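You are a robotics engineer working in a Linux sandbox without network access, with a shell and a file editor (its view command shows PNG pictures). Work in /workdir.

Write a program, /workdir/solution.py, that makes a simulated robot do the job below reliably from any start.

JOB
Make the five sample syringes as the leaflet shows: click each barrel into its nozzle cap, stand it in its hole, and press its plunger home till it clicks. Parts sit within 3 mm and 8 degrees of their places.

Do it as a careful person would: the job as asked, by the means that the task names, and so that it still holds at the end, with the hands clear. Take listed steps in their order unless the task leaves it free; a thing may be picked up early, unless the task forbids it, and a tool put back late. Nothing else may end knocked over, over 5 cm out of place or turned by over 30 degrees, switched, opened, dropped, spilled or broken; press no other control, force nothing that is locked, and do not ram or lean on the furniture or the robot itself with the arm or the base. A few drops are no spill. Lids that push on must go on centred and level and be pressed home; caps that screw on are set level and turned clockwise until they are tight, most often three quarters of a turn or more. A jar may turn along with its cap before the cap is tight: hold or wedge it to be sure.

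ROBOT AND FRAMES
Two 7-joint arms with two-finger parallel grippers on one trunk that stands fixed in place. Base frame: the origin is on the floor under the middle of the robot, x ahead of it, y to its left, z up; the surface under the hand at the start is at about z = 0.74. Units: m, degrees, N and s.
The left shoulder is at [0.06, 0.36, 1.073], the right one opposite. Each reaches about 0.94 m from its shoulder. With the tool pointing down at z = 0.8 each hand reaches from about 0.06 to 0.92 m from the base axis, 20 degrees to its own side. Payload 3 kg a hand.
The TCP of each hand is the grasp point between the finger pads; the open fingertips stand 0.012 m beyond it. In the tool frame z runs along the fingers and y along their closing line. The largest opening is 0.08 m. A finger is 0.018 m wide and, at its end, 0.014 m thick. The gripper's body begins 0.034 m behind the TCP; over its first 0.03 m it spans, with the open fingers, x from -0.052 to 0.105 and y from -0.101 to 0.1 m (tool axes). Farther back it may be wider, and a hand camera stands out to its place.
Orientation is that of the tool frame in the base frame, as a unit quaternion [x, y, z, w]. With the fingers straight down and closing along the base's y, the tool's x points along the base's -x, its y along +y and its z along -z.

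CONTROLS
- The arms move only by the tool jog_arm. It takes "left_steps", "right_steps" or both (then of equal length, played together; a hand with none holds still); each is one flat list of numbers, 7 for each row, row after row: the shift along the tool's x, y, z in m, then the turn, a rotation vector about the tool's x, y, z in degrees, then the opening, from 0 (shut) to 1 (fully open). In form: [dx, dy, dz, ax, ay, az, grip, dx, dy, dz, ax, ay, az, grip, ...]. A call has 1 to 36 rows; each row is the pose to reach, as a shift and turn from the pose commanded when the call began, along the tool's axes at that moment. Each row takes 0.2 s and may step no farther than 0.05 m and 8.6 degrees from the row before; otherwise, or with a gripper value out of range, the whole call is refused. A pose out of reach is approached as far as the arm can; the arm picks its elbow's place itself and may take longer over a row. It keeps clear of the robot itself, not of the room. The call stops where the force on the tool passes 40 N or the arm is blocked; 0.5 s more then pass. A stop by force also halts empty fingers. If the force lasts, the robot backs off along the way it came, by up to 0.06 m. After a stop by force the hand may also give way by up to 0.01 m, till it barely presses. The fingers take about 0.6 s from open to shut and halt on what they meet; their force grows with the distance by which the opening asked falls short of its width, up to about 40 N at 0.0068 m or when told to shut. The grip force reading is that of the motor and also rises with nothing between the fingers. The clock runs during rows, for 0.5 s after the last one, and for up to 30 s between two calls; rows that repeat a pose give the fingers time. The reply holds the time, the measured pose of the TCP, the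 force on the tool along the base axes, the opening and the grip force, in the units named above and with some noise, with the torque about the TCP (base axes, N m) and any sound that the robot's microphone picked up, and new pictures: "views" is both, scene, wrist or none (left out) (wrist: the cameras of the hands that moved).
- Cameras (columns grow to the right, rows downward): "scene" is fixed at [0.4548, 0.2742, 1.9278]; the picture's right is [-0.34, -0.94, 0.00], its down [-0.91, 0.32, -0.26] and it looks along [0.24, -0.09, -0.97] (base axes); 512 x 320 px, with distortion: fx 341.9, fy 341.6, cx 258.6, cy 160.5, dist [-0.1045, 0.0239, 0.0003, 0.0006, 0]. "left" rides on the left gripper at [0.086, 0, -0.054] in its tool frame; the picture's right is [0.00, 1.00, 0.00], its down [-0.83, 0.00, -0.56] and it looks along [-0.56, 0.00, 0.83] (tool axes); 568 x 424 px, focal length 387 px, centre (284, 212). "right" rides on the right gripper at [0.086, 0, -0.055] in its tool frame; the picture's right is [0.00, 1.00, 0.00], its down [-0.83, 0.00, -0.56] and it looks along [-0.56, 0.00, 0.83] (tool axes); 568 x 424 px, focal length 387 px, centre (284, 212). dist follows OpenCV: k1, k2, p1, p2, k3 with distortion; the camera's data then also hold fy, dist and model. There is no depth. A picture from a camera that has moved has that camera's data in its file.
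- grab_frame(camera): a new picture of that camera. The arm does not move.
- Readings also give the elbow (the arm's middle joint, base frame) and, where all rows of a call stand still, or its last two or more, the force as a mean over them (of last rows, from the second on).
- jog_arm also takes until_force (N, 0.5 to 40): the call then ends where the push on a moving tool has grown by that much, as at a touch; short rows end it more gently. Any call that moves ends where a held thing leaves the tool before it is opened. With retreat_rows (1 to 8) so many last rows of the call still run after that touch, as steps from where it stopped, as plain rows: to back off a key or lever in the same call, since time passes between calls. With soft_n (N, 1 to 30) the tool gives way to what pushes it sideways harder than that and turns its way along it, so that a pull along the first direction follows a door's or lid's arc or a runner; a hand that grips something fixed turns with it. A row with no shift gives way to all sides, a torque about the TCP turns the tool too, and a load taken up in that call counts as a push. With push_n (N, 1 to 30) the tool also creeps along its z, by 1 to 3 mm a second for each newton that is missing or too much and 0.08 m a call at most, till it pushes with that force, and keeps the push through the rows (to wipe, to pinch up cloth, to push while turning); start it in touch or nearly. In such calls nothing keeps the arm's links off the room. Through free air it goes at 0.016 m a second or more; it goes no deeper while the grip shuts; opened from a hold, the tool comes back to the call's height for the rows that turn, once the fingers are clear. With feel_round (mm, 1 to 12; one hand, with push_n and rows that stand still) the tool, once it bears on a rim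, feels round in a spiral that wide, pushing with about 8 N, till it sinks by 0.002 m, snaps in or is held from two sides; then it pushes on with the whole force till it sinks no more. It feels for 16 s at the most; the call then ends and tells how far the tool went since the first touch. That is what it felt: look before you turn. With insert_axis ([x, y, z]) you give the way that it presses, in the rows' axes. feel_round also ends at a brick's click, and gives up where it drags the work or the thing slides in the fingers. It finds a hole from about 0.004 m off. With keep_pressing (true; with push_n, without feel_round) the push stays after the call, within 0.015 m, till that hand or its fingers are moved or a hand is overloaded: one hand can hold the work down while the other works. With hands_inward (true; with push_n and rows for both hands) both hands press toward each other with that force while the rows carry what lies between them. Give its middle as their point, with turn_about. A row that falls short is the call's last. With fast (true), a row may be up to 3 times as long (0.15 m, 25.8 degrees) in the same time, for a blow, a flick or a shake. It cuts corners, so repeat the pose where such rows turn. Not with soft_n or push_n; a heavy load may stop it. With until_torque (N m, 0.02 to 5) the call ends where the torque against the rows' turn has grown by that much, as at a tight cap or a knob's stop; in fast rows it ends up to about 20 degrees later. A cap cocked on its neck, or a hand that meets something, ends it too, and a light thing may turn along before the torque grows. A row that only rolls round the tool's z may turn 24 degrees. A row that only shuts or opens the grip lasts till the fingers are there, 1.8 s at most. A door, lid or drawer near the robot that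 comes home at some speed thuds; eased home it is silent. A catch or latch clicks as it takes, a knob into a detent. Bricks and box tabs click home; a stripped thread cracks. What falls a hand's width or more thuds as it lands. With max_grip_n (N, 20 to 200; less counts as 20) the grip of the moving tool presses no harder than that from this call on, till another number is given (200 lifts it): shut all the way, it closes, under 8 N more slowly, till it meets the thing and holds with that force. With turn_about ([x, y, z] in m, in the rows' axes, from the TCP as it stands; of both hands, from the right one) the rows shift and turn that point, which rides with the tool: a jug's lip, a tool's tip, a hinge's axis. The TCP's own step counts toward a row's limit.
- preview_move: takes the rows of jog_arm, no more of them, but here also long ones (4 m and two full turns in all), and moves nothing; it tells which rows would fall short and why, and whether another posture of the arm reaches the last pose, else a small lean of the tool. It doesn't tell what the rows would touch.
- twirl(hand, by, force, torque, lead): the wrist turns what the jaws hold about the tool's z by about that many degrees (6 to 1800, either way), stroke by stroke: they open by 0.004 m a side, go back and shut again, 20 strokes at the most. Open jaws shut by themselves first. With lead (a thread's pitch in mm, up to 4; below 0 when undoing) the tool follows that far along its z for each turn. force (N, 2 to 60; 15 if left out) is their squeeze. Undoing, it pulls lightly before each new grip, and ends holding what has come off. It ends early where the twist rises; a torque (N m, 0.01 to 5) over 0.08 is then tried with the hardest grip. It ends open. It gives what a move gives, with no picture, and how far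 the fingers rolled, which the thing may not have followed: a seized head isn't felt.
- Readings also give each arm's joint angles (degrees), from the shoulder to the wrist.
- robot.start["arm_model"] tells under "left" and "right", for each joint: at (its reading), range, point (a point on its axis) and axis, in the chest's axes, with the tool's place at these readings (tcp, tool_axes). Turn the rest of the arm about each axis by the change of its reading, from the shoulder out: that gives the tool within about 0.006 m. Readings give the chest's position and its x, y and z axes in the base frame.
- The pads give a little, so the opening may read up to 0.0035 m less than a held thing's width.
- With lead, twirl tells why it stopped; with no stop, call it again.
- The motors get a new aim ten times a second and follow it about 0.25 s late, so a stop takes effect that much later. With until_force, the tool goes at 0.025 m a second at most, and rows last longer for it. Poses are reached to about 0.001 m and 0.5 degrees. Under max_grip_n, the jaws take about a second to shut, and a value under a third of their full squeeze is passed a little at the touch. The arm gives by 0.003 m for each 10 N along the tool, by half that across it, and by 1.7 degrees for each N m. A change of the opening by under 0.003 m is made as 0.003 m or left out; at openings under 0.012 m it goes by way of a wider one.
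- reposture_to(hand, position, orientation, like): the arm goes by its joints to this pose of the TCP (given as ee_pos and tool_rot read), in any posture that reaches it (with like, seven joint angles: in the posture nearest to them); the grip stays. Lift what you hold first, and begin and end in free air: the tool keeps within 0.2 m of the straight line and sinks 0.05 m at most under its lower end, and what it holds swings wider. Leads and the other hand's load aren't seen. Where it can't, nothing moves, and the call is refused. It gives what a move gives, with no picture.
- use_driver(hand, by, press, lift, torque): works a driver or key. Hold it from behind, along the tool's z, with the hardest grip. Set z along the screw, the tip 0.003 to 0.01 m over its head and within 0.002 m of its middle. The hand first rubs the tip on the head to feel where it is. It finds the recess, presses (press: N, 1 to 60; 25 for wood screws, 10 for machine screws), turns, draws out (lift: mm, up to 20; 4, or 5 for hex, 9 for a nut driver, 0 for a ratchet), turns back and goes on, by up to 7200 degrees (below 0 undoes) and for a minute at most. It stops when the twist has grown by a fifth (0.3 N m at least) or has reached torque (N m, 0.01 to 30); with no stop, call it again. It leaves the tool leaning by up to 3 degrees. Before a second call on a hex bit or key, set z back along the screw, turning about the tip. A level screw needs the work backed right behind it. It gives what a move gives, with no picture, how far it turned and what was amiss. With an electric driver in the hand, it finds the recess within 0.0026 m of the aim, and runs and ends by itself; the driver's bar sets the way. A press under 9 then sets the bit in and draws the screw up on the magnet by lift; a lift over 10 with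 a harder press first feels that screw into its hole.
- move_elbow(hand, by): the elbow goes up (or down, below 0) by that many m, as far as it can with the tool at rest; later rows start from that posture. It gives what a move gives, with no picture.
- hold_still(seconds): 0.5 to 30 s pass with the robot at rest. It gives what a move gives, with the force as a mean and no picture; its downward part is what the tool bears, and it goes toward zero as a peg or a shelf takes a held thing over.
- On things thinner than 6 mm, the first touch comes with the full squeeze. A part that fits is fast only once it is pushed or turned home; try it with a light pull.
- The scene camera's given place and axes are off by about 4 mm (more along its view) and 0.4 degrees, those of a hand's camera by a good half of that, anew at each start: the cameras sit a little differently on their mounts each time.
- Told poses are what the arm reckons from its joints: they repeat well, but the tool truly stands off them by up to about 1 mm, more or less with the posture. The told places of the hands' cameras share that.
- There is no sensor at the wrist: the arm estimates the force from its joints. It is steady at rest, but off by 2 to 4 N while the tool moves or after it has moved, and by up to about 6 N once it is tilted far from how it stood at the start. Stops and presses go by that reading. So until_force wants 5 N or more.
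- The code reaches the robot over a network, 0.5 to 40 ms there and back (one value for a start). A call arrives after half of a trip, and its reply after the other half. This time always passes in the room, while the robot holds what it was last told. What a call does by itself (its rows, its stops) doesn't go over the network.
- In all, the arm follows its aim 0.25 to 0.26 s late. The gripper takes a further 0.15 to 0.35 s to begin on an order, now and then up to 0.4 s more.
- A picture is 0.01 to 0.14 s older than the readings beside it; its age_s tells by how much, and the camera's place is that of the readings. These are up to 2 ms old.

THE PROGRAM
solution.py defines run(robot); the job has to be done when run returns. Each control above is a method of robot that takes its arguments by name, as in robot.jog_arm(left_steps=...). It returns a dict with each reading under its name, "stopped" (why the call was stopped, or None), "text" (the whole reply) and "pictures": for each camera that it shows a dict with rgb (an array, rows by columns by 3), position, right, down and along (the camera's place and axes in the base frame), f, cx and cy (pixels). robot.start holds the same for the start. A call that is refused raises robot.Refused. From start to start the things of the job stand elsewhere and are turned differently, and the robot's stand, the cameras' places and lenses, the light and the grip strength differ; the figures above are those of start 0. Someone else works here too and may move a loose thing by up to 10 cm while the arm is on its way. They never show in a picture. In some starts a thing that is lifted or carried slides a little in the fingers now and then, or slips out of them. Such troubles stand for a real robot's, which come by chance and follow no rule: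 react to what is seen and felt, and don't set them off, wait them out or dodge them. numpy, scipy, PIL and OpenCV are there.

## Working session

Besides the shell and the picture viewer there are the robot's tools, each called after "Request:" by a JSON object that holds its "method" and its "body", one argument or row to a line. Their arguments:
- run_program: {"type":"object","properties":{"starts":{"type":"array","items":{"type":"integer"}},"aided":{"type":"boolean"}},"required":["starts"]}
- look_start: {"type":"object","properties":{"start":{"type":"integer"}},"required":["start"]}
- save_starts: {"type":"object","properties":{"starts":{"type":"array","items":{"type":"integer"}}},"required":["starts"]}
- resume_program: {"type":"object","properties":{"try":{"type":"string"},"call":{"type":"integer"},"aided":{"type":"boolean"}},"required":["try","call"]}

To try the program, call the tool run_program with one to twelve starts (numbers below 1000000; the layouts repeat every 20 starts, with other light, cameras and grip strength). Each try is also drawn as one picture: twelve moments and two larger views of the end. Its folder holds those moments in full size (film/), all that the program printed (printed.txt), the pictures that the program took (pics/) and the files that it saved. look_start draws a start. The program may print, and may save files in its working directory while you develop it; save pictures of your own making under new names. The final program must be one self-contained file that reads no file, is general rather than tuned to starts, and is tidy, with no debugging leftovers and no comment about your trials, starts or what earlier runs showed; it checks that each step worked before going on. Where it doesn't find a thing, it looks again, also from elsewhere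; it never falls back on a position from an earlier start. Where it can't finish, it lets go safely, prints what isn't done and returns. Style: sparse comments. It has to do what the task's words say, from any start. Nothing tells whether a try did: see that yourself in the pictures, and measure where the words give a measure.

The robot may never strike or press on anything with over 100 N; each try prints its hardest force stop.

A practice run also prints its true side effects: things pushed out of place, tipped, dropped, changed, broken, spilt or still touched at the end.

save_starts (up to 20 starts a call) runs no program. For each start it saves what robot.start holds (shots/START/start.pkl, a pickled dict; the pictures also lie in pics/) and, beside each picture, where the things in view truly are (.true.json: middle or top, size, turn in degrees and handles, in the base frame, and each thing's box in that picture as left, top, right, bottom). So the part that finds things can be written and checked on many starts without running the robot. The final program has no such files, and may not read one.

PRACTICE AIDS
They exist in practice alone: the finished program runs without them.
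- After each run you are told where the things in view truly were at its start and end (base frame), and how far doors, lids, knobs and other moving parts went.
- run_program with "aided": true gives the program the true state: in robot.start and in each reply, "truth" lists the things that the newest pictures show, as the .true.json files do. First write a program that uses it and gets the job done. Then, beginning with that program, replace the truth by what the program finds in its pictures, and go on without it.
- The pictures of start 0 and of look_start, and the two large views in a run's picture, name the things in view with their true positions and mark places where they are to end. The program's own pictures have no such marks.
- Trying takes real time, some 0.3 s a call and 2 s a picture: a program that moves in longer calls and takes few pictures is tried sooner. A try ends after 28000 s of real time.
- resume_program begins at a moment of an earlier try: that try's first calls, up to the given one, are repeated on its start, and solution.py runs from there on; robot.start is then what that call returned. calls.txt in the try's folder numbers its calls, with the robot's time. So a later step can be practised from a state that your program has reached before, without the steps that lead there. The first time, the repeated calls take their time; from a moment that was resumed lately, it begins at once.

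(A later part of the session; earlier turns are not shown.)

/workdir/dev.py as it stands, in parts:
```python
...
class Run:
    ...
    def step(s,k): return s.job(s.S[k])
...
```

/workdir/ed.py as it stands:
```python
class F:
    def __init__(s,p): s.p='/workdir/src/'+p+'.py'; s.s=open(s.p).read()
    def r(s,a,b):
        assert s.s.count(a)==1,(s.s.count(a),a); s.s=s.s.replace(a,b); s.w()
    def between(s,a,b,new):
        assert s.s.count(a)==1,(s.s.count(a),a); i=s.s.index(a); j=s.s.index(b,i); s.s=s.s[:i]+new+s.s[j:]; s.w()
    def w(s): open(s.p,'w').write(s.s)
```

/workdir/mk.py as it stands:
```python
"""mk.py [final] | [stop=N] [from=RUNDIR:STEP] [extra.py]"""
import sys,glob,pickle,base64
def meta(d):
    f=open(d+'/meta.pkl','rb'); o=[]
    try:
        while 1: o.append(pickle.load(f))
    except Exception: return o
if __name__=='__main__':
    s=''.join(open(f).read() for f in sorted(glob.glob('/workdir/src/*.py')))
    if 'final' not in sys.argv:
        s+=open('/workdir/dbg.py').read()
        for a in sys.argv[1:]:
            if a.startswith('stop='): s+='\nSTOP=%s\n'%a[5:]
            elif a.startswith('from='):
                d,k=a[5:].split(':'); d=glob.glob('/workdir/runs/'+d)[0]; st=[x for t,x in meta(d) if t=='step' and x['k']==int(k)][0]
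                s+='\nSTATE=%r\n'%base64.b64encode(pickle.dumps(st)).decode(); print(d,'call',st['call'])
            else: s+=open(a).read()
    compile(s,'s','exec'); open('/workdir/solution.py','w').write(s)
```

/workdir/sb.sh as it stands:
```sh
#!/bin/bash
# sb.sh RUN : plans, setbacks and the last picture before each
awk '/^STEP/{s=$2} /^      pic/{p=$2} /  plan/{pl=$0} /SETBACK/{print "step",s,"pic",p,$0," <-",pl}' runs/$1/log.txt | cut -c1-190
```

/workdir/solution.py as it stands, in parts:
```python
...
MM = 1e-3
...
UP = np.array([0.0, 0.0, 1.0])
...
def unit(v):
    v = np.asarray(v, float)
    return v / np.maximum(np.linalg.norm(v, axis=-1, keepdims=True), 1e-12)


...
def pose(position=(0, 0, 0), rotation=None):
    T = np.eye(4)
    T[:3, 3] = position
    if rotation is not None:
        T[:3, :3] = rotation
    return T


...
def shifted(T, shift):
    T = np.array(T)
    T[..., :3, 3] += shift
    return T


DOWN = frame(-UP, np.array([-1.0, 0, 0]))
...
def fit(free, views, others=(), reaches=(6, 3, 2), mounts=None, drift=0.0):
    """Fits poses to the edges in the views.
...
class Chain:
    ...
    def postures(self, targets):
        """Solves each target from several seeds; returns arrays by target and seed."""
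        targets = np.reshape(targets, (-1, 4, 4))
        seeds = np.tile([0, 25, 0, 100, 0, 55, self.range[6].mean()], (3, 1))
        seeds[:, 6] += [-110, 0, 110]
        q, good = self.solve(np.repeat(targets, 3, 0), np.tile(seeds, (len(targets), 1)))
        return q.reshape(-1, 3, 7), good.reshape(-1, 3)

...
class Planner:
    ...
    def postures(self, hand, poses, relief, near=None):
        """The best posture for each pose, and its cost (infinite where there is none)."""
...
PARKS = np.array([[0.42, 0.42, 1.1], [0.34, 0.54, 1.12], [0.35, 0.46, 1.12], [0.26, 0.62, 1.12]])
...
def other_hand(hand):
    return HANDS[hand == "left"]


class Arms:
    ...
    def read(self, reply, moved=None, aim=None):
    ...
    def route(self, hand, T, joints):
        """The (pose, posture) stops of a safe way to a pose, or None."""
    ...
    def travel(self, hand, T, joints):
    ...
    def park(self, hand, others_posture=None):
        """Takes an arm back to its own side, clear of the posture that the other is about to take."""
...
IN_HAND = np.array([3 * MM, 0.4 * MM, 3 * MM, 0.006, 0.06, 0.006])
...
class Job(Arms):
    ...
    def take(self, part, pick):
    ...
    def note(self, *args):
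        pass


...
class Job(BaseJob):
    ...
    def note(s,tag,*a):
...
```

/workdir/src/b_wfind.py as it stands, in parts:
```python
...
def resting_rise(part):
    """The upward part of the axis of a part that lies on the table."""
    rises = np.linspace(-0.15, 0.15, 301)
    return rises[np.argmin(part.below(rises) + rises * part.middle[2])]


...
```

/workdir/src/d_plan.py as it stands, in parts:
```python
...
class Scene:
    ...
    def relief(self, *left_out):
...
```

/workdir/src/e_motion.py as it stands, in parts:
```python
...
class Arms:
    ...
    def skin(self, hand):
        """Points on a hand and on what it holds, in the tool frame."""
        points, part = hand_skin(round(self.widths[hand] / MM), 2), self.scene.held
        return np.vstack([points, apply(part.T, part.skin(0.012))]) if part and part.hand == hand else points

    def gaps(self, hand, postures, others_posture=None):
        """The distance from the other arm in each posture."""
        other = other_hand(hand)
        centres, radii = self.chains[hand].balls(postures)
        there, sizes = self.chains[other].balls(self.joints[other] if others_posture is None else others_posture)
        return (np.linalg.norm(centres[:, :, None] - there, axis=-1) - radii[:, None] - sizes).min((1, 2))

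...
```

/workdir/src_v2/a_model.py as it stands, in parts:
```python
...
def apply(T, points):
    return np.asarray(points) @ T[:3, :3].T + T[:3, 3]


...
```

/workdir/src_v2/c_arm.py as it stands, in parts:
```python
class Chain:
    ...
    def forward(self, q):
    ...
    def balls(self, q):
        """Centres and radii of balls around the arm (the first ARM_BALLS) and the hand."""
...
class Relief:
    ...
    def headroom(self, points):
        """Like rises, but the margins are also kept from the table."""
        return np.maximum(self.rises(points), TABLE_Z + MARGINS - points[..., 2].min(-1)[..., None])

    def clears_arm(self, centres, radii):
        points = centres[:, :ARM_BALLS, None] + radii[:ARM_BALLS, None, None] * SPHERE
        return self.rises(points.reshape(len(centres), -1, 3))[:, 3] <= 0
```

Request:
{"method": "run_program", "body": {
  "starts": [119,100,104,106,108,113,114,115,117,118],
  "aided": true
}}

```text
start 119: the program ran to its end; ended at 1341 s after 867 calls; force stops 0; side effects: none; picture: runs/017_start119/film.png
truly, at the start (base frame, m): nozzle cap middle [0.777, -0.15, 0.753], turned -111.0 degrees; nozzle cap middle [0.684, -0.106, 0.753], turned 117.0 degrees; nozzle cap middle [0.726, 0.141, 0.753], turned -106.0 degrees; nozzle cap middle [0.632, 0.401, 0.753], turned 66.0 degrees; nozzle cap middle [0.609, 0.231, 0.753], turned -118.0 degrees; five millilitre barrel middle [0.744, 0.067, 0.779], turned -165.0 degrees; plunger middle [0.608, -0.173, 0.779], turned 21.0 degrees; ten millilitre barrel middle [0.667, 0.393, 0.766], turned -131.0 degrees; plunger middle [0.691, -0.386, 0.8], turned -90.0 degrees; twenty millilitre barrel middle [0.672, 0.263, 0.753], turned 23.0 degrees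; plunger middle [0.832, -0.21, 0.795], turned -101.0 degrees; thirty millilitre barrel middle [0.653, 0.58, 0.755], turned 174.0 degrees; plunger middle [0.622, -0.275, 0.799], turned 153.0 degrees; sixty millilitre barrel middle [0.82, 0.323, 0.757], turned -1.0 degrees; plunger middle [0.725, -0.054, 0.808], turned 98.0 degrees; plunger holder middle [0.69, -0.278, 0.757], turned -90.0 degrees
truly, at the end (base frame, m): nozzle cap middle [0.78, 0.158, 0.757], turned -144.0 degrees; nozzle cap middle [0.78, 0.104, 0.757], turned 43.0 degrees; nozzle cap middle [0.78, 0.05, 0.757], turned -96.0 degrees; nozzle cap middle [0.78, -0.004, 0.757], turned 89.0 degrees; nozzle cap middle [0.78, -0.058, 0.757], turned -30.0 degrees; five millilitre barrel middle [0.78, 0.158, 0.797], turned -105.0 degrees; plunger middle [0.78, 0.158, 0.812], turned -19.0 degrees; ten millilitre barrel middle [0.78, 0.104, 0.81], turned 177.0 degrees; plunger middle [0.78, 0.104, 0.825], turned -140.0 degrees; twenty millilitre barrel middle [0.78, 0.05, 0.813], turned -132.0 degrees; plunger middle [0.78, 0.05, 0.828], turned -89.0 degrees; thirty millilitre barrel middle [0.78, -0.004, 0.817], turned -138.0 degrees; plunger middle [0.78, -0.004, 0.832], turned 117.0 degrees; sixty millilitre barrel middle [0.78, -0.058, 0.826], turned -110.0 degrees; plunger middle [0.78, -0.058, 0.841], turned 145.0 degrees
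Trying again: there is no room to grip the 5 ml barrel.
All five syringes are made.
steps 40 calls 867 pics 149 clock 1340.5 cpu 166

start 100: the program ran to its end; ended at 1199 s after 765 calls; force stops 0; side effects: none; picture: runs/017_start100/film.png
truly, at the start (base frame, m): nozzle cap middle [0.841, 0.318, 0.753], turned -96.0 degrees; nozzle cap middle [0.879, 0.041, 0.753], turned 27.0 degrees; nozzle cap middle [0.592, 0.132, 0.753], turned 88.0 degrees; nozzle cap middle [0.668, 0.371, 0.753], turned 27.0 degrees; nozzle cap middle [0.71, -0.102, 0.753], turned -105.0 degrees; five millilitre barrel middle [0.716, 0.069, 0.749], turned -3.0 degrees; plunger middle [0.715, -0.141, 0.779], turned -133.0 degrees; ten millilitre barrel middle [0.653, 0.678, 0.751], turned 54.0 degrees; plunger middle [0.812, -0.274, 0.8], turned -108.0 degrees; twenty millilitre barrel middle [0.865, 0.469, 0.753], turned -158.0 degrees; plunger middle [0.606, -0.224, 0.795], turned 99.0 degrees; thirty millilitre barrel middle [0.62, 0.473, 0.755], turned -124.0 degrees; plunger middle [0.793, -0.363, 0.799], turned -126.0 degrees; sixty millilitre barrel middle [0.672, 0.616, 0.757], turned -114.0 degrees; plunger middle [0.724, -0.016, 0.808], turned 155.0 degrees; barrel holder middle [0.73, 0.435, 0.758], turned -90.0 degrees
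truly, at the end (base frame, m): nozzle cap middle [0.78, 0.208, 0.757], turned -88.0 degrees; nozzle cap middle [0.779, 0.154, 0.757], turned -9.0 degrees; nozzle cap middle [0.78, 0.1, 0.757], turned 158.0 degrees; nozzle cap middle [0.78, 0.046, 0.757], turned 61.0 degrees; nozzle cap middle [0.78, -0.008, 0.757], turned -94.0 degrees; five millilitre barrel middle [0.78, 0.208, 0.797], turned -124.0 degrees; plunger middle [0.78, 0.208, 0.812], turned 130.0 degrees; ten millilitre barrel middle [0.78, 0.154, 0.81], turned -150.0 degrees; plunger middle [0.78, 0.154, 0.825], turned -39.0 degrees; twenty millilitre barrel middle [0.78, 0.1, 0.813], turned 154.0 degrees; plunger middle [0.78, 0.1, 0.828], turned 76.0 degrees; thirty millilitre barrel middle [0.78, 0.046, 0.817], turned -152.0 degrees; plunger middle [0.78, 0.046, 0.832], turned -106.0 degrees; sixty millilitre barrel middle [0.78, -0.008, 0.826], turned -78.0 degrees; plunger middle [0.78, -0.008, 0.841], turned 147.0 degrees
All five syringes are made.
steps 39 calls 765 pics 120 clock 1199.1 cpu 140

start 104: the program ran to its end; ended at 1226 s after 804 calls; force stops 0; side effects: none; picture: runs/017_start104/film.png
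truly, at the start (base frame, m): nozzle cap middle [0.564, -0.174, 0.753], turned 66.0 degrees; nozzle cap middle [0.671, 0.078, 0.753], turned -66.0 degrees; nozzle cap middle [0.808, -0.033, 0.753], turned 68.0 degrees; nozzle cap middle [0.679, 0.306, 0.753], turned -131.0 degrees; nozzle cap middle [0.677, 0.124, 0.753], turned -179.0 degrees; five millilitre barrel middle [0.885, 0.423, 0.749], turned 171.0 degrees; plunger middle [0.81, -0.14, 0.779], turned 55.0 degrees; ten millilitre barrel middle [0.55, 0.183, 0.751], turned 155.0 degrees; plunger middle [0.68, -0.443, 0.8], turned -90.0 degrees; twenty millilitre barrel middle [0.64, 0.157, 0.753], turned -110.0 degrees; plunger middle [0.616, -0.427, 0.795], turned 83.0 degrees; thirty millilitre barrel middle [0.63, 0.51, 0.755], turned 8.0 degrees; plunger middle [0.599, -0.245, 0.799], turned -176.0 degrees; sixty millilitre barrel middle [0.678, 0.276, 0.757], turned -130.0 degrees; plunger middle [0.675, -0.068, 0.808], turned 106.0 degrees; plunger holder middle [0.68, -0.335, 0.757], turned -90.0 degrees
truly, at the end (base frame, m): nozzle cap middle [0.73, 0.108, 0.757], turned 7.0 degrees; nozzle cap middle [0.73, 0.054, 0.757], turned -19.0 degrees; nozzle cap middle [0.73, 0.0, 0.757], turned 68.0 degrees; nozzle cap middle [0.73, -0.054, 0.757], turned -106.0 degrees; nozzle cap middle [0.73, -0.108, 0.757], turned -142.0 degrees; five millilitre barrel middle [0.73, 0.108, 0.797], turned -26.0 degrees; plunger middle [0.73, 0.108, 0.812], turned 20.0 degrees; ten millilitre barrel middle [0.73, 0.054, 0.81], turned -139.0 degrees; plunger middle [0.73, 0.054, 0.825], turned -124.0 degrees; twenty millilitre barrel middle [0.73, 0.0, 0.813], turned 48.0 degrees; plunger middle [0.73, 0.0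, 0.828], turned -178.0 degrees; thirty millilitre barrel middle [0.73, -0.054, 0.817], turned -162.0 degrees; plunger middle [0.73, -0.054, 0.832], turned 122.0 degrees; sixty millilitre barrel middle [0.73, -0.108, 0.826], turned 168.0 degrees; plunger middle [0.73, -0.108, 0.841], turned 153.0 degrees; plunger holder middle [0.68, -0.335, 0.757], turned -90.0 degrees
All five syringes are made.
steps 41 calls 804 pics 128 clock 1226.3 cpu 155

start 106: the program ran to its end; ended at 1112 s after 720 calls; force stops 0; side effects: none; picture: runs/017_start106/film.png
truly, at the start (base frame, m): nozzle cap middle [0.659, -0.1, 0.753], turned -72.0 degrees; nozzle cap middle [0.562, -0.238, 0.753], turned 156.0 degrees; nozzle cap middle [0.664, 0.116, 0.753], turned -34.0 degrees; nozzle cap middle [0.625, -0.175, 0.753], turned -21.0 degrees; nozzle cap middle [0.742, 0.231, 0.753], turned -85.0 degrees; five millilitre barrel middle [0.613, 0.238, 0.749], turned 138.0 degrees; plunger middle [0.851, -0.202, 0.779], turned 48.0 degrees; ten millilitre barrel middle [0.568, 0.332, 0.751], turned -3.0 degrees; plunger middle [0.69, -0.423, 0.8], turned -88.0 degrees; twenty millilitre barrel middle [0.812, 0.215, 0.753], turned 180.0 degrees; plunger middle [0.85, -0.48, 0.795], turned -60.0 degrees; thirty millilitre barrel middle [0.71, 0.526, 0.755], turned 125.0 degrees; plunger middle [0.567, -0.484, 0.799], turned 38.0 degrees; sixty millilitre barrel middle [0.678, 0.004, 0.758], turned -178.0 degrees; plunger middle [0.577, -0.313, 0.808], turned -49.0 degrees; barrel holder middle [0.68, 0.335, 0.758], turned -90.0 degrees
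truly, at the end (base frame, m): nozzle cap middle [0.73, 0.108, 0.757], turned -138.0 degrees; nozzle cap middle [0.73, 0.054, 0.757], turned 180.0 degrees; nozzle cap middle [0.73, 0.0, 0.757], turned 26.0 degrees; nozzle cap middle [0.73, -0.054, 0.757], turned -57.0 degrees; nozzle cap middle [0.73, -0.108, 0.757], turned -48.0 degrees; five millilitre barrel middle [0.73, 0.108, 0.797], turned -169.0 degrees; plunger middle [0.73, 0.108, 0.812], turned 80.0 degrees; ten millilitre barrel middle [0.73, 0.054, 0.81], turned -138.0 degrees; plunger middle [0.73, 0.054, 0.825], turned 176.0 degrees; twenty millilitre barrel middle [0.73, 0.0, 0.813], turned -137.0 degrees; plunger middle [0.73, 0.0, 0.828], turned -1.0 degrees; thirty millilitre barrel middle [0.73, -0.054, 0.817], turned -160.0 degrees; plunger middle [0.73, -0.054, 0.832], turned -14.0 degrees; sixty millilitre barrel middle [0.73, -0.108, 0.826], turned 24.0 degrees; plunger middle [0.73, -0.108, 0.841], turned -141.0 degrees; barrel holder middle [0.68, 0.335, 0.758], turned -90.0 degrees
All five syringes are made.
steps 37 calls 720 pics 115 clock 1112.1 cpu 137

start 108: the program ran to its end; ended at 1143 s after 748 calls; force stops 0; side effects: none; picture: runs/017_start108/film.png
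truly, at the start (base frame, m): nozzle cap middle [0.539, 0.025, 0.753], turned -43.0 degrees; nozzle cap middle [0.555, -0.033, 0.753], turned 151.0 degrees; nozzle cap middle [0.776, 0.394, 0.753], turned 112.0 degrees; nozzle cap middle [0.595, -0.02, 0.753], turned 11.0 degrees; nozzle cap middle [0.591, 0.32, 0.753], turned -115.0 degrees; five millilitre barrel middle [0.762, 0.675, 0.749], turned -57.0 degrees; plunger middle [0.776, 0.222, 0.779], turned -75.0 degrees; ten millilitre barrel middle [0.575, 0.561, 0.751], turned 84.0 degrees; plunger middle [0.68, -0.293, 0.8], turned -90.0 degrees; twenty millilitre barrel middle [0.673, 0.271, 0.753], turned 170.0 degrees; plunger middle [0.774, -0.116, 0.795], turned 135.0 degrees; thirty millilitre barrel middle [0.572, 0.433, 0.755], turned -132.0 degrees; plunger middle [0.576, -0.225, 0.799], turned 28.0 degrees; sixty millilitre barrel middle [0.657, 0.692, 0.757], turned -48.0 degrees; plunger middle [0.587, -0.089, 0.808], turned -29.0 degrees; plunger holder middle [0.68, -0.185, 0.757], turned -90.0 degrees
truly, at the end (base frame, m): nozzle cap middle [0.73, 0.258, 0.757], turned -55.0 degrees; nozzle cap middle [0.73, 0.204, 0.757], turned 140.0 degrees; nozzle cap middle [0.73, 0.15, 0.757], turned 148.0 degrees; nozzle cap middle [0.731, 0.096, 0.757], turned 167.0 degrees; nozzle cap middle [0.73, 0.042, 0.757], turned -57.0 degrees; five millilitre barrel middle [0.73, 0.258, 0.797], turned 156.0 degrees; plunger middle [0.73, 0.258, 0.812], turned 141.0 degrees; ten millilitre barrel middle [0.73, 0.204, 0.81], turned -173.0 degrees; plunger middle [0.73, 0.204, 0.825], turned -127.0 degrees; twenty millilitre barrel middle [0.73, 0.15, 0.813], turned 162.0 degrees; plunger middle [0.73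, 0.15, 0.828], turned 144.0 degrees; thirty millilitre barrel middle [0.73, 0.096, 0.817], turned -42.0 degrees; plunger middle [0.73, 0.096, 0.832], turned 8.0 degrees; sixty millilitre barrel middle [0.73, 0.042, 0.826], turned -152.0 degrees; plunger middle [0.73, 0.042, 0.841], turned -19.0 degrees; barrel holder middle [0.68, 0.485, 0.758], turned -90.0 degrees
Trying again: the left arm has no clear way.
Trying again: the left arm has no clear way.
Trying again: the left arm has no clear way.
Trying again: the left arm has no clear way.
Trying again: the left arm has no clear way.
Trying again: the left arm has no clear way.
All five syringes are made.
steps 43 calls 748 pics 121 clock 1142.6 cpu 148

start 113: the program ran to its end; ended at 1338 s after 850 calls; force stops 0; side effects: none; picture: runs/017_start113/film.png
truly, at the start (base frame, m): nozzle cap middle [0.847, 0.261, 0.753], turned 21.0 degrees; nozzle cap middle [0.658, -0.043, 0.753], turned -103.0 degrees; nozzle cap middle [0.586, 0.113, 0.753], turned 97.0 degrees; nozzle cap middle [0.605, 0.076, 0.753], turned -107.0 degrees; nozzle cap middle [0.645, 0.318, 0.753], turned 96.0 degrees; five millilitre barrel middle [0.724, 0.135, 0.749], turned 162.0 degrees; plunger middle [0.614, -0.034, 0.779], turned 165.0 degrees; ten millilitre barrel middle [0.624, 0.442, 0.751], turned -138.0 degrees; plunger middle [0.715, -0.258, 0.8], turned -90.0 degrees; twenty millilitre barrel middle [0.635, 0.502, 0.753], turned -157.0 degrees; plunger middle [0.825, 0.084, 0.795], turned -49.0 degrees; thirty millilitre barrel middle [0.811, 0.527, 0.755], turned -38.0 degrees; plunger middle [0.836, -0.342, 0.799], turned 96.0 degrees; sixty millilitre barrel middle [0.746, 0.683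, 0.757], turned 41.0 degrees; plunger middle [0.863, -0.252, 0.808], turned -115.0 degrees; cap holder middle [0.65, 0.15, 0.749], turned -90.0 degrees
truly, at the end (base frame, m): nozzle cap middle [0.78, 0.258, 0.757], turned -12.0 degrees; nozzle cap middle [0.78, 0.204, 0.757], turned -26.0 degrees; nozzle cap middle [0.78, 0.15, 0.757], turned 156.0 degrees; nozzle cap middle [0.78, 0.096, 0.757], turned -48.0 degrees; nozzle cap middle [0.78, 0.042, 0.757], turned 147.0 degrees; five millilitre barrel middle [0.78, 0.258, 0.797], turned 176.0 degrees; plunger middle [0.78, 0.258, 0.812], turned 130.0 degrees; ten millilitre barrel middle [0.78, 0.204, 0.81], turned -145.0 degrees; plunger middle [0.78, 0.204, 0.825], turned -130.0 degrees; twenty millilitre barrel middle [0.78, 0.15, 0.813], turned -163.0 degrees; plunger middle [0.78, 0.15, 0.828], turned -120.0 degrees; thirty millilitre barrel middle [0.781, 0.096, 0.817], turned -150.0 degrees; plunger middle [0.781, 0.096, 0.832], turned 135.0 degrees; sixty millilitre barrel middle [0.78, 0.042, 0.826], turned -147.0 degrees; plunger middle [0.78, 0.042, 0.841], turned -41.0 degrees
All five syringes are made.
steps 41 calls 850 pics 143 clock 1338.2 cpu 154

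start 114: the program ran to its end; ended at 1181 s after 790 calls; force stops 0; side effects: none; picture: runs/017_start114/film.png
truly, at the start (base frame, m): nozzle cap middle [0.723, 0.154, 0.753], turned 15.0 degrees; nozzle cap middle [0.709, 0.037, 0.753], turned 40.0 degrees; nozzle cap middle [0.593, 0.42, 0.753], turned -47.0 degrees; nozzle cap middle [0.71, 0.259, 0.753], turned -89.0 degrees; nozzle cap middle [0.581, 0.073, 0.753], turned 132.0 degrees; five millilitre barrel middle [0.649, 0.477, 0.749], turned 51.0 degrees; plunger middle [0.698, -0.209, 0.779], turned 79.0 degrees; ten millilitre barrel middle [0.687, 0.579, 0.751], turned -69.0 degrees; plunger middle [0.864, -0.345, 0.8], turned -64.0 degrees; twenty millilitre barrel middle [0.834, 0.531, 0.753], turned -156.0 degrees; plunger middle [0.661, -0.082, 0.795], turned -173.0 degrees; thirty millilitre barrel middle [0.664, 0.371, 0.755], turned -173.0 degrees; plunger middle [0.714, -0.424, 0.799], turned 4.0 degrees; sixty millilitre barrel middle [0.631, 0.535, 0.758], turned -120.0 degrees; plunger middle [0.627, -0.305, 0.808], turned -43.0 degrees; barrel holder middle [0.73, 0.435, 0.758], turned -90.0 degrees
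truly, at the end (base frame, m): nozzle cap middle [0.78, 0.208, 0.757], turned -25.0 degrees; nozzle cap middle [0.78, 0.154, 0.757], turned 63.0 degrees; nozzle cap middle [0.78, 0.1, 0.757], turned 26.0 degrees; nozzle cap middle [0.78, 0.046, 0.757], turned -65.0 degrees; nozzle cap middle [0.78, -0.008, 0.757], turned -168.0 degrees; five millilitre barrel middle [0.78, 0.208, 0.797], turned -165.0 degrees; plunger middle [0.78, 0.208, 0.812], turned 87.0 degrees; ten millilitre barrel middle [0.78, 0.154, 0.81], turned -151.0 degrees; plunger middle [0.78, 0.154, 0.825], turned -14.0 degrees; twenty millilitre barrel middle [0.78, 0.1, 0.813], turned -137.0 degrees; plunger middle [0.78, 0.1, 0.828], turned 178.0 degrees; thirty millilitre barrel middle [0.78, 0.046, 0.817], turned -150.0 degrees; plunger middle [0.78, 0.046, 0.832], turned 17.0 degrees; sixty millilitre barrel middle [0.78, -0.008, 0.826], turned 168.0 degrees; plunger middle [0.78, -0.008, 0.841], turned -120.0 degrees
All five syringes are made.
steps 41 calls 790 pics 127 clock 1181.0 cpu 143

start 115: the program ran to its end; ended at 1045 s after 670 calls; force stops 0; side effects: none; picture: runs/017_start115/film.png
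truly, at the start (base frame, m): nozzle cap middle [0.628, 0.046, 0.753], turned 52.0 degrees; nozzle cap middle [0.721, 0.011, 0.753], turned -97.0 degrees; nozzle cap middle [0.588, -0.242, 0.753], turned 64.0 degrees; nozzle cap middle [0.605, 0.108, 0.753], turned 23.0 degrees; nozzle cap middle [0.713, -0.052, 0.753], turned 20.0 degrees; five millilitre barrel middle [0.625, 0.189, 0.749], turned -40.0 degrees; plunger middle [0.683, -0.352, 0.779], turned -98.0 degrees; ten millilitre barrel middle [0.699, 0.236, 0.751], turned 5.0 degrees; plunger middle [0.797, -0.564, 0.8], turned -110.0 degrees; twenty millilitre barrel middle [0.816, 0.379, 0.753], turned 23.0 degrees; plunger middle [0.64, -0.625, 0.795], turned 138.0 degrees; thirty millilitre barrel middle [0.751, 0.101, 0.755], turned -98.0 degrees; plunger middle [0.902, -0.21, 0.799], turned -85.0 degrees; sixty millilitre barrel middle [0.665, 0.43, 0.757], turned 135.0 degrees; plunger middle [0.715, -0.296, 0.808], turned 17.0 degrees; cap holder middle [0.65, -0.1, 0.749], turned -90.0 degrees
truly, at the end (base frame, m): nozzle cap middle [0.78, 0.008, 0.757], turned 87.0 degrees; nozzle cap middle [0.78, -0.046, 0.757], turned -61.0 degrees; nozzle cap middle [0.78, -0.1, 0.757], turned 30.0 degrees; nozzle cap middle [0.78, -0.154, 0.757], turned -48.0 degrees; nozzle cap middle [0.78, -0.208, 0.757], turned -15.0 degrees; five millilitre barrel middle [0.78, 0.008, 0.797], turned -151.0 degrees; plunger middle [0.78, 0.008, 0.812], turned -142.0 degrees; ten millilitre barrel middle [0.78, -0.046, 0.81], turned -138.0 degrees; plunger middle [0.78, -0.046, 0.825], turned -28.0 degrees; twenty millilitre barrel middle [0.78, -0.1, 0.813], turned -148.0 degrees; plunger middle [0.78, -0.1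, 0.828], turned 139.0 degrees; thirty millilitre barrel middle [0.78, -0.154, 0.817], turned -24.0 degrees; plunger middle [0.78, -0.154, 0.832], turned -39.0 degrees; sixty millilitre barrel middle [0.78, -0.208, 0.826], turned -137.0 degrees; plunger middle [0.78, -0.208, 0.841], turned -66.0 degrees
Trying again: the 20 ml plunger has shifted in the fingers.
All five syringes are made.
steps 34 calls 670 pics 112 clock 1044.9 cpu 120

start 117: the program ran to its end; ended at 1153 s after 755 calls; force stops 0; side effects: none; picture: runs/017_start117/film.png
truly, at the start (base frame, m): nozzle cap middle [0.603, 0.146, 0.753], turned -99.0 degrees; nozzle cap middle [0.676, -0.103, 0.753], turned 123.0 degrees; nozzle cap middle [0.672, -0.023, 0.753], turned 175.0 degrees; nozzle cap middle [0.541, -0.034, 0.753], turned -31.0 degrees; five millilitre barrel middle [0.792, 0.324, 0.749], turned 0.0 degrees; plunger middle [0.558, -0.452, 0.779], turned -32.0 degrees; ten millilitre barrel middle [0.839, 0.206, 0.751], turned 164.0 degrees; plunger middle [0.726, -0.52, 0.8], turned -97.0 degrees; twenty millilitre barrel middle [0.894, 0.256, 0.753], turned 35.0 degrees; plunger middle [0.587, -0.349, 0.795], turned -28.0 degrees; thirty millilitre barrel middle [0.575, 0.321, 0.755], turned -54.0 degrees; plunger middle [0.561, -0.288, 0.799], turned -178.0 degrees; sixty millilitre barrel middle [0.574, 0.461, 0.757], turned 157.0 degrees; plunger middle [0.777, -0.162, 0.808], turned 55.0 degrees; barrel holder middle [0.68, 0.285, 0.758], turned -90.0 degrees; cap holder middle [0.6, -0.05, 0.749], turned -90.0 degrees
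truly, at the end (base frame, m): nozzle cap middle [0.73, 0.058, 0.757], turned 175.0 degrees; nozzle cap middle [0.729, 0.004, 0.757], turned -65.0 degrees; nozzle cap middle [0.73, -0.05, 0.757], turned 159.0 degrees; nozzle cap middle [0.73, -0.104, 0.757], turned 115.0 degrees; nozzle cap middle [0.73, -0.158, 0.757], turned 51.0 degrees; five millilitre barrel middle [0.73, 0.058, 0.797], turned 176.0 degrees; plunger middle [0.73, 0.058, 0.812], turned -110.0 degrees; ten millilitre barrel middle [0.73, 0.004, 0.81], turned -141.0 degrees; plunger middle [0.73, 0.004, 0.825], turned -9.0 degrees; twenty millilitre barrel middle [0.73, -0.05, 0.813], turned 54.0 degrees; plunger middle [0.731, -0.05, 0.828], turned -111.0 degrees; thirty millilitre barrel middle [0.73, -0.104, 0.817], turned -151.0 degrees; plunger middle [0.73, -0.104, 0.832], turned -165.0 degrees; sixty millilitre barrel middle [0.73, -0.158, 0.826], turned -128.0 degrees; plunger middle [0.731, -0.158, 0.841], turned -172.0 degrees
All five syringes are made.
steps 37 calls 755 pics 122 clock 1152.8 cpu 129

start 118: the program ran to its end; ended at 1120 s after 719 calls; force stops 0; side effects: none; picture: runs/017_start118/film.png
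truly, at the start (base frame, m): nozzle cap middle [0.544, 0.393, 0.753], turned -123.0 degrees; nozzle cap middle [0.558, -0.205, 0.753], turned -47.0 degrees; nozzle cap middle [0.673, 0.038, 0.753], turned -168.0 degrees; nozzle cap middle [0.672, 0.262, 0.753], turned -145.0 degrees; nozzle cap middle [0.537, 0.056, 0.753], turned -135.0 degrees; five millilitre barrel middle [0.752, 0.326, 0.749], turned 96.0 degrees; plunger middle [0.754, -0.193, 0.779], turned -124.0 degrees; ten millilitre barrel middle [0.758, 0.367, 0.751], turned 122.0 degrees; plunger middle [0.68, -0.293, 0.8], turned -90.0 degrees; twenty millilitre barrel middle [0.734, 0.416, 0.761], turned 95.0 degrees; plunger middle [0.55, -0.024, 0.795], turned 85.0 degrees; thirty millilitre barrel middle [0.754, 0.495, 0.755], turned -4.0 degrees; plunger middle [0.613, -0.237, 0.799], turned -164.0 degrees; sixty millilitre barrel middle [0.782, 0.645, 0.757], turned 28.0 degrees; plunger middle [0.829, -0.12, 0.808], turned -146.0 degrees; plunger holder middle [0.68, -0.185, 0.757], turned -90.0 degrees
truly, at the end (base frame, m): nozzle cap middle [0.73, 0.258, 0.757], turned -136.0 degrees; nozzle cap middle [0.73, 0.205, 0.757], turned -83.0 degrees; nozzle cap middle [0.73, 0.15, 0.757], turned -131.0 degrees; nozzle cap middle [0.73, 0.096, 0.757], turned -61.0 degrees; nozzle cap middle [0.73, 0.042, 0.757], turned -62.0 degrees; five millilitre barrel middle [0.73, 0.258, 0.797], turned 18.0 degrees; plunger middle [0.73, 0.258, 0.812], turned -147.0 degrees; ten millilitre barrel middle [0.73, 0.204, 0.81], turned -180.0 degrees; plunger middle [0.73, 0.204, 0.825], turned -163.0 degrees; twenty millilitre barrel middle [0.73, 0.15, 0.813], turned 117.0 degrees; plunger middle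 [0.73, 0.15, 0.828], turned 43.0 degrees; thirty millilitre barrel middle [0.73, 0.096, 0.817], turned -42.0 degrees; plunger middle [0.73, 0.096, 0.832], turned 152.0 degrees; sixty millilitre barrel middle [0.73, 0.042, 0.826], turned -141.0 degrees; plunger middle [0.73, 0.042, 0.841], turned -146.0 degrees; barrel holder middle [0.63, 0.507, 0.758], turned -80.0 degrees
Trying again: there is no room to grip the 5 ml barrel.
All five syringes are made.
steps 36 calls 719 pics 116 clock 1119.9 cpu 162
```

```bash
cd /workdir && export OMP_NUM_THREADS=1 && for r in 119 108 118 115; do ./sb.sh 017_start$r; done; grep -c REFUSED runs/017*/log.txt; cat > x1.py <<'E'
from dev import *
for d in sorted(glob.glob('runs/017*')):
    R=Run(d[5:]); a=R.step(0); b=R.step(max(R.S))
    print(d,*[(k,((b.by[k].place-a.by[k].place)*1e3).round(1).tolist()) for k in a.by if a.by[k].boxes and k in b.by and abs(b.by[k].place-a.by[k].place).max()>.0015], a.by['barrel holder'].place)
E
python x1.py
```

```text
step 4 pic 46   SETBACK there is no room to grip the 5 ml barrel  <-   plan 0.5 5 ml barrel right 45 [ 0.75 -0.48  0.75] 
step 26 pic 102   SETBACK the left arm has no clear way  <-   plan 0.2 20 ml plunger right 35 [ 0.77 -0.12  0.8 ] 
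step 27 pic 102   SETBACK the left arm has no clear way  <-   plan 0.2 20 ml plunger right 35 [ 0.77 -0.12  0.8 ] 
step 28 pic 102   SETBACK the left arm has no clear way  <-   plan 0.2 20 ml plunger right 35 [ 0.77 -0.12  0.8 ] 
step 29 pic 102   SETBACK the left arm has no clear way  <-   plan 0.2 20 ml plunger right 35 [ 0.77 -0.12  0.8 ] 
step 30 pic 102   SETBACK the left arm has no clear way  <-   plan 0.2 20 ml plunger right 35 [ 0.77 -0.12  0.8 ] 
step 31 pic 102   SETBACK the left arm has no clear way  <-   plan 0.2 20 ml plunger right 35 [ 0.77 -0.12  0.8 ] 
step 14 pic 73   SETBACK there is no room to grip the 5 ml barrel  <-   plan 2.5 5 ml barrel left 77 [0.75 0.33 0.75] [0.69 0.63]
step 30 pic 107   SETBACK the 20 ml plunger has shifted in the fingers  <-   plan 0.1 20 ml plunger right 20 [ 0.64 -0.63  0.8 ] 
runs/017_start100/log.txt:0
runs/017_start104/log.txt:0
runs/017_start106/log.txt:0
runs/017_start108/log.txt:0
runs/017_start113/log.txt:0
runs/017_start114/log.txt:0
runs/017_start115/log.txt:0
runs/017_start117/log.txt:0
runs/017_start118/log.txt:0
runs/017_start119/log.txt:0
runs/017_start100 [0.73 0.44 0.76]
runs/017_start104 [0.81 0.32 0.76]
runs/017_start106 [0.68 0.33 0.76]
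runs/017_start108 [0.68 0.49 0.76]
runs/017_start113 ('leaflet', [-1.7, -2.3, 0.0]) [0.73 0.49 0.76]
runs/017_start114 [0.73 0.44 0.76]
runs/017_start115 [0.83 0.14 0.76]
runs/017_start117 [0.68 0.28 0.76]
runs/017_start118 [0.63 0.51 0.76]
runs/017_start119 [0.73 0.39 0.76]
```

```bash
cd /workdir && export OMP_NUM_THREADS=1 && awk '/^STEP 25 /,/^STEP 34 /' runs/017_start108/log.txt | cut -c1-150 | head -60; cat > x1.py <<'E'
from dev import *
np.set_printoptions(precision=3)
R=Run('017_start108'); j=R.step(27); h='left'; rel=j.scene.relief()
print(j.tools[h],j.joints[h])
print('headroom',rel.headroom(apply(j.tools[h],j.skin(h)))*1e3)
T=j.chains[h].forward(j.joints[h])[0][0]
print('fk',(T[:3,3]-j.tools[h][:3,3])*1e3, rel.headroom(apply(T,j.skin(h)))*1e3)
print('arm',rel.clears_arm(*j.chains[h].balls(j.joints[h])), j.gaps(h,j.joints[h]))
E
python x1.py
```

```text
STEP 25 call 566 clock 870.8 cpu 129 held 20 ml plunger
      c567 rep r [ 771.9 -116.4 1020.5] F [0.5, -0.6, 1.2] w 0.0166   
      c568 rep r [728.4 148.6 998.7] F [0.9, -2.4, 1.1] w 0.0166   
      pic 100 right
  hold 20 ml plunger q 0.80 foot [ 0.4   0.32 -1.25] ang 0.2 y -0.1
      c571 jog r [727.7 149.8 978.3] F [-0.2, -2.1, 2.9] w 0.0166 8  
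      c572 jog r [729.3 150.1 970. ] F [1.5, -1.7, 0.5] w 0.0166 8  
      pic 101 right
      c575 rep l [691.9 290.9 948.6] F [0.0, 3.5, 0.0] w 0.0   
      c576 jog l [692.  290.1 949.5] F [1.3, 2.8, 0.0] w 0.08   
      pic 102 left
  hold 20 ml plunger q 0.74 foot [ 0.13  0.22 -0.69] ang -0.0 y -0.1
  line 20 ml plunger 20 ml barrel [101, 102] [43.6 55. ] [ 98. 105.] corr [-1.08 -0.2   0.37] foot [ 0.42  0.24 -1.5 ] target [729.32 150.08 759.22] [
      c579 jog r [728.1 148.9 966.1] F [1.4, -1.2, 1.4] w 0.0166   
      c580 jog r [727.5 149.7 962.7] F [0.6, -1.0, 2.9] w 0.0166   
  aligned [-0.1   0.35  1.88] [0.05 0.03]
      c581 jog r [727.1 149.1 922.9] F [2.3, 0.4, 0.4] w 0.0166 11  
      c582 jog r [727.3 149.3 897.9] F [0.9, -1.7, 0.6] w 0.0166 11  
      c583 jog r [727.3 149.5 890.2] F [1.5, -1.3, 0.2] w 0.0166 11  
  inserted 20 ml plunger 0.0002 0.0237
      c584 jog r [727.4 149.5 890.3] F [1.6, -1.3, 0.2] w 0.0566   
      c585 jog r [727.4 149.4 905. ] F [1.6, -1.0, 0.9] w 0.0566   
      c586 jog r [726.7 149.2 949.6] F [0.9, -1.2, 2.4] w 0.0566   
      c587 jog r [727.7 149.8 949.9] F [0.1, -2.3, 1.7] w 0.0797   
STEP 26 call 587 clock 898.6 cpu 130 held None
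  SETBACK the left arm has no clear way
STEP 27 call 587 clock 898.6 cpu 130 held None
  SETBACK the left arm has no clear way
STEP 28 call 587 clock 898.6 cpu 131 held None
  SETBACK the left arm has no clear way
STEP 29 call 587 clock 898.6 cpu 131 held None
  SETBACK the left arm has no clear way
STEP 30 call 587 clock 898.6 cpu 132 held None
  SETBACK the left arm has no clear way
STEP 31 call 587 clock 898.6 cpu 132 held None
  SETBACK the left arm has no clear way
STEP 32 call 587 clock 898.6 cpu 133 held None
      c588 rep r [ 419.8 -420.2 1100.2] F [2.6, -1.0, -0.3] w 0.0797   
      c589 rep l [729.9 149.9 953.9] F [1.2, 1.0, 0.8] w 0.08   
      c590 jog l [729.8 150.  953.9] F [1.2, 1.1, 0.9] w 0.0   
      c591 jog l [730.  150.  914.4] F [1.6, 1.3, 2.2] w 0.0 11  
      c592 jog l [730.2 150.  907.1] F [1.3, 0.4, 2.6] w 0.0 11  
      c593 jog l [729.9 150.  899.4] F [1.9, 0.5, 2.0] w 0.0 11  
      c594 jog l [732.6 149.5 896.4] F [1.3, 1.4, 2.9] w 0.0 22 snap stopped in row 13 (left hand): the force on the tool changed by as much as was as
  push 22 snap
  pressed 20 ml plunger True 0.0003
      c596 jog l [732.7 149.8 922.5] F [1.4, 0.9, 0.9] w 0.0   
STEP 33 call 596 clock 920.2 cpu 133 held None
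  plan 0.1 60 ml plunger left 20 [ 0.59 -0.09  0.81] 
      c597 rep l [553.3 -62.2 964.7] F [1.4, 1.6, 0.1] w 0.0   
      c598 jog l [553.4 -61.5 965. ] F [1.4, 0.8, 1.1] w 0.08   
      pic 103 left
      c601 rep l [586.2 -88.4 904.2] F [1.5, 1.7, 0.9] w 0.08   
      pic 104 left
      c604 jog l [586.3 -88.3 904.2] F [1.3, 1.6, 0.9] w 0.056   
      c605 jog l [586.6 -88.2 869.4] F [1.4, 1.4, 1.6] w 0.056 8  
      c606 jog l [586.7 -88.1 861.2] F [1.7, 0.9, 0.2] w 0.056 8  
      c607 jog l [586.7 -88.1 861.2] F [1.7, 1.0, 0.2] w 0.0253   
      c608 jog l [586.9 -87.9 887.4] F [1.2, 1.7, 0.6] w 0.0253   
STEP 34 call 608 clock 936.7 cpu 136 held 60 ml plunger
[[-0.186  0.966  0.179  0.692]
 [ 0.697  0.259 -0.669  0.29 ]
 [-0.692  0.    -0.722  0.949]
 [ 0.     0.     0.     1.   ]] [  -3.9   21.9    2.   112.4   58.1   51.6 -117.5]
headroom [-129.434 -128.434 -126.434 -118.934  -94.797  -61.563]
fk [-0.385 -0.704 -0.27 ] [-129.179 -128.179 -122.679 -118.679  -94.542  -61.311]
arm [ True] [0.013]
```

```bash
cd /workdir && export OMP_NUM_THREADS=1 && awk '/^STEP 0 /,/^STEP 7 /' runs/017_start119/log.txt | cut -c1-150 | grep -v "^      c" ; cat > x1.py <<'E'
from dev import *
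np.set_printoptions(precision=4)
for run,ks in(('017_start119',(2,4,5)),('017_start118',(14,15))):
  R=Run(run)
  for k in ks:
    j=R.step(k); p=j.by['5 ml barrel']; print(k,p.T[:3,2:].T.ravel(),resting_rise(p), j.by['5 ml cap'].T[:3,2:].T.ravel())
E
python x1.py; awk '/^STEP 14 /,/^STEP 17 /' runs/017_start118/log.txt | cut -c1-150 | grep -v "^      c"
```

```text
STEP 0 call 114 clock 173.7 cpu 48 held None
  plan 2.6 5 ml barrel right -66 [0.74 0.07 0.78] [ 0.77 -0.45]
      pic 36 right
      pic 37 right
STEP 1 call 129 clock 223.0 cpu 62 held 5 ml barrel
      pic 38 right
  hold 5 ml barrel q 0.69 foot [0.68 0.78 0.01] ang -0.2 y -0.3
      pic 39 right
  hold 5 ml barrel q 0.65 foot [0.46 0.32 0.16] ang -0.2 y -0.1
      pic 40 right
STEP 2 call 147 clock 249.9 cpu 65 held None
  plan 1.0 5 ml cap right 0 [ 0.78 -0.15  0.75] [ 0.66 -0.48]
      pic 41 right
      pic 42 right
STEP 3 call 161 clock 273.5 cpu 70 held 5 ml cap
      pic 43 right
STEP 4 call 174 clock 293.3 cpu 72 held None
  plan 0.5 5 ml barrel right 45 [ 0.75 -0.48  0.75] 
      pic 44 right
      pic 45 right
      pic 46 right
  SETBACK there is no room to grip the 5 ml barrel
STEP 5 call 183 clock 306.4 cpu 76 held None
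  plan 0.5 5 ml barrel right 55 [ 0.75 -0.48  0.75] 
      pic 47 right
      pic 48 right
      pic 49 right
STEP 6 call 198 clock 327.8 cpu 80 held 5 ml barrel
      pic 50 right
  hold 5 ml barrel q 0.49 foot [ 1.48  0.37 -1.65] ang 1.7 y -0.2
      pic 51 right
      pic 52 left
  hold 5 ml barrel q 0.66 foot [-0.28  0.52  0.25] ang -0.2 y -0.3
  line 5 ml barrel 5 ml cap [51, 52] [ 93.94 127.  ] [47.6 74. ] corr [-0.73  0.21  0.1 ] foot [ 0.77  0.62 -0.3 ] target [ 661.78 -480.35  739.76] [ 
  aligned [-0.24  0.34  2.17] [ 0.05 -0.19]
  push 22 snap
      pic 53 left
STEP 7 call 222 clock 361.5 cpu 82 held 5 ml barrel
2 [-0.4804 -0.8735  0.079   0.7709 -0.4454  0.7462] 0.07900000000000001 [ 0.      0.      1.      0.777  -0.1496  0.74  ]
4 [-0.4827 -0.8722  0.079   0.7716 -0.4452  0.7462] 0.07900000000000001 [ 0.      0.      1.      0.6625 -0.4798  0.74  ]
5 [-0.4813 -0.873   0.079   0.7711 -0.4456  0.7462] 0.07900000000000001 [ 0.      0.      1.      0.6625 -0.4798  0.74  ]
14 [ 0.9968 -0.0134  0.079   0.7129  0.3274  0.7462] 0.07900000000000001 [0.     0.     1.     0.5437 0.3928 0.74  ]
15 [0.9698 0.2308 0.079  0.7289 0.3284 0.7462] 0.07900000000000001 [0.     0.     1.     0.5437 0.3928 0.74  ]
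STEP 14 call 395 clock 635.7 cpu 126 held None
  plan 2.5 5 ml barrel left 77 [0.75 0.33 0.75] [0.69 0.63]
      pic 73 left
  SETBACK there is no room to grip the 5 ml barrel
STEP 15 call 399 clock 644.1 cpu 129 held None
  plan 0.5 5 ml barrel left 90 [0.77 0.34 0.75] [0.81 0.59]
      pic 74 left
      pic 75 left
STEP 16 call 412 clock 668.8 cpu 132 held 5 ml barrel
      pic 76 left
  hold 5 ml barrel q 0.76 foot [ 0.09  0.48 -2.39] ang 1.3 y -0.1
      pic 77 left
  hold 5 ml barrel q 0.77 foot [ 0.12  0.47 -2.16] ang 0.7 y -0.2
      pic 78 left
STEP 17 call 427 clock 689.4 cpu 134 held None
```

```bash
cd /workdir && export OMP_NUM_THREADS=1 && cat > x1.py <<'E'
from ed import F
m=F('e_motion')
m.r('''        vias = [(shifted(E, up * UP + back * unit((chain.points[0] - E[:3, 3]) * [1, 1, 0])), q) for E, q in ends
                for up, back in ((.04, 0), (.09, 0), (.16, 0), (.05, .07), (.14, .1), (.25, .05), (.28, .16))]
''','''        vias = [(shifted(E, up * UP + back * unit((chain.points[0] - E[:3, 3]) * [1, 1, 0])), q) for E, q in ends
                for up, back in ((.04, 0), (.09, 0), (.16, 0), (.05, .07), (.14, .1), (.25, .05), (.28, .16))]
        vias += [(shifted(E, up * UP + away * unit((E[:3, 3] - self.tools[other_hand(hand)][:3, 3]) * [1, 1, 0])), q) for E, q in ends[:2]
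                 for up, away in ((.01, .06), (.06, .14))]
''')
m.r('''        if np.linalg.norm(self.tools[hand][:3, 3] - poses[k, :3, 3]) > 0.02:
            self.travel(hand, poses[k], postures[k])
''','''        if np.linalg.norm(self.tools[hand][:3, 3] - poses[k, :3, 3]) > 0.02:
            hemmed_in = self.gaps(hand, self.joints[hand])[0] < 0.1 and self.route(hand, poses[k], postures[k]) is None
            if hemmed_in and may_ask:
                self.park(other_hand(hand), may_ask=False)
            self.travel(hand, poses[k], postures[k])
''')
m.r('''    def park(self, hand, others_posture=None):
        """Takes an arm back to its own side, clear of the posture that the other is about to take."""
''','''    def park(self, hand, others_posture=None, may_ask=True):
        """Takes an arm back to its own side, clear of the posture that the other is about to take.

        With `may_ask`, the other arm is parked first if it bars the way.
        """
''')
j=F('f_job')
j.r("met = fit({part: IN_HAND, target","fit({part: IN_HAND, target")
j.r("self.note('line', part, target, met, views","self.note('line', part, target, {}, views")
j.r("met = fit({p: [1 * MM","fit({p: [1 * MM")
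j.r("self.note('standing', parts, met)","self.note('standing', parts, dict.fromkeys(parts, ''))")
E
python x1.py && python - <<'E'
s=open('/workdir/mk.py').read()
s=s.replace("    compile(s,'s'","""    else:
        s=s.replace('\\n    def note(self, *args):\\n        pass\\n','')
        s=''.join(l for l in s.splitlines(True) if 'self.note(' not in l and '.q = ' not in l)
    compile(s,'s'""")
open('/workdir/mk.py','w').write(s)
E
cat > x2.py <<'E'
from dev import *
R=Run('017_start108'); j=R.step(27); h='left'
poses = np.array([pose(p, DOWN) for p in PARKS]); q,c=j.planner.postures(h,poses,j.scene.relief())
print([s[0][:3,3] for s in j.route(h,poses[0],q[0]) or []])
E
python x2.py; python mk.py final; grep -c note solution.py; python mk.py
```

```text
[array([0.68, 0.35, 0.96]), array([0.42, 0.42, 1.1 ])]
0
```

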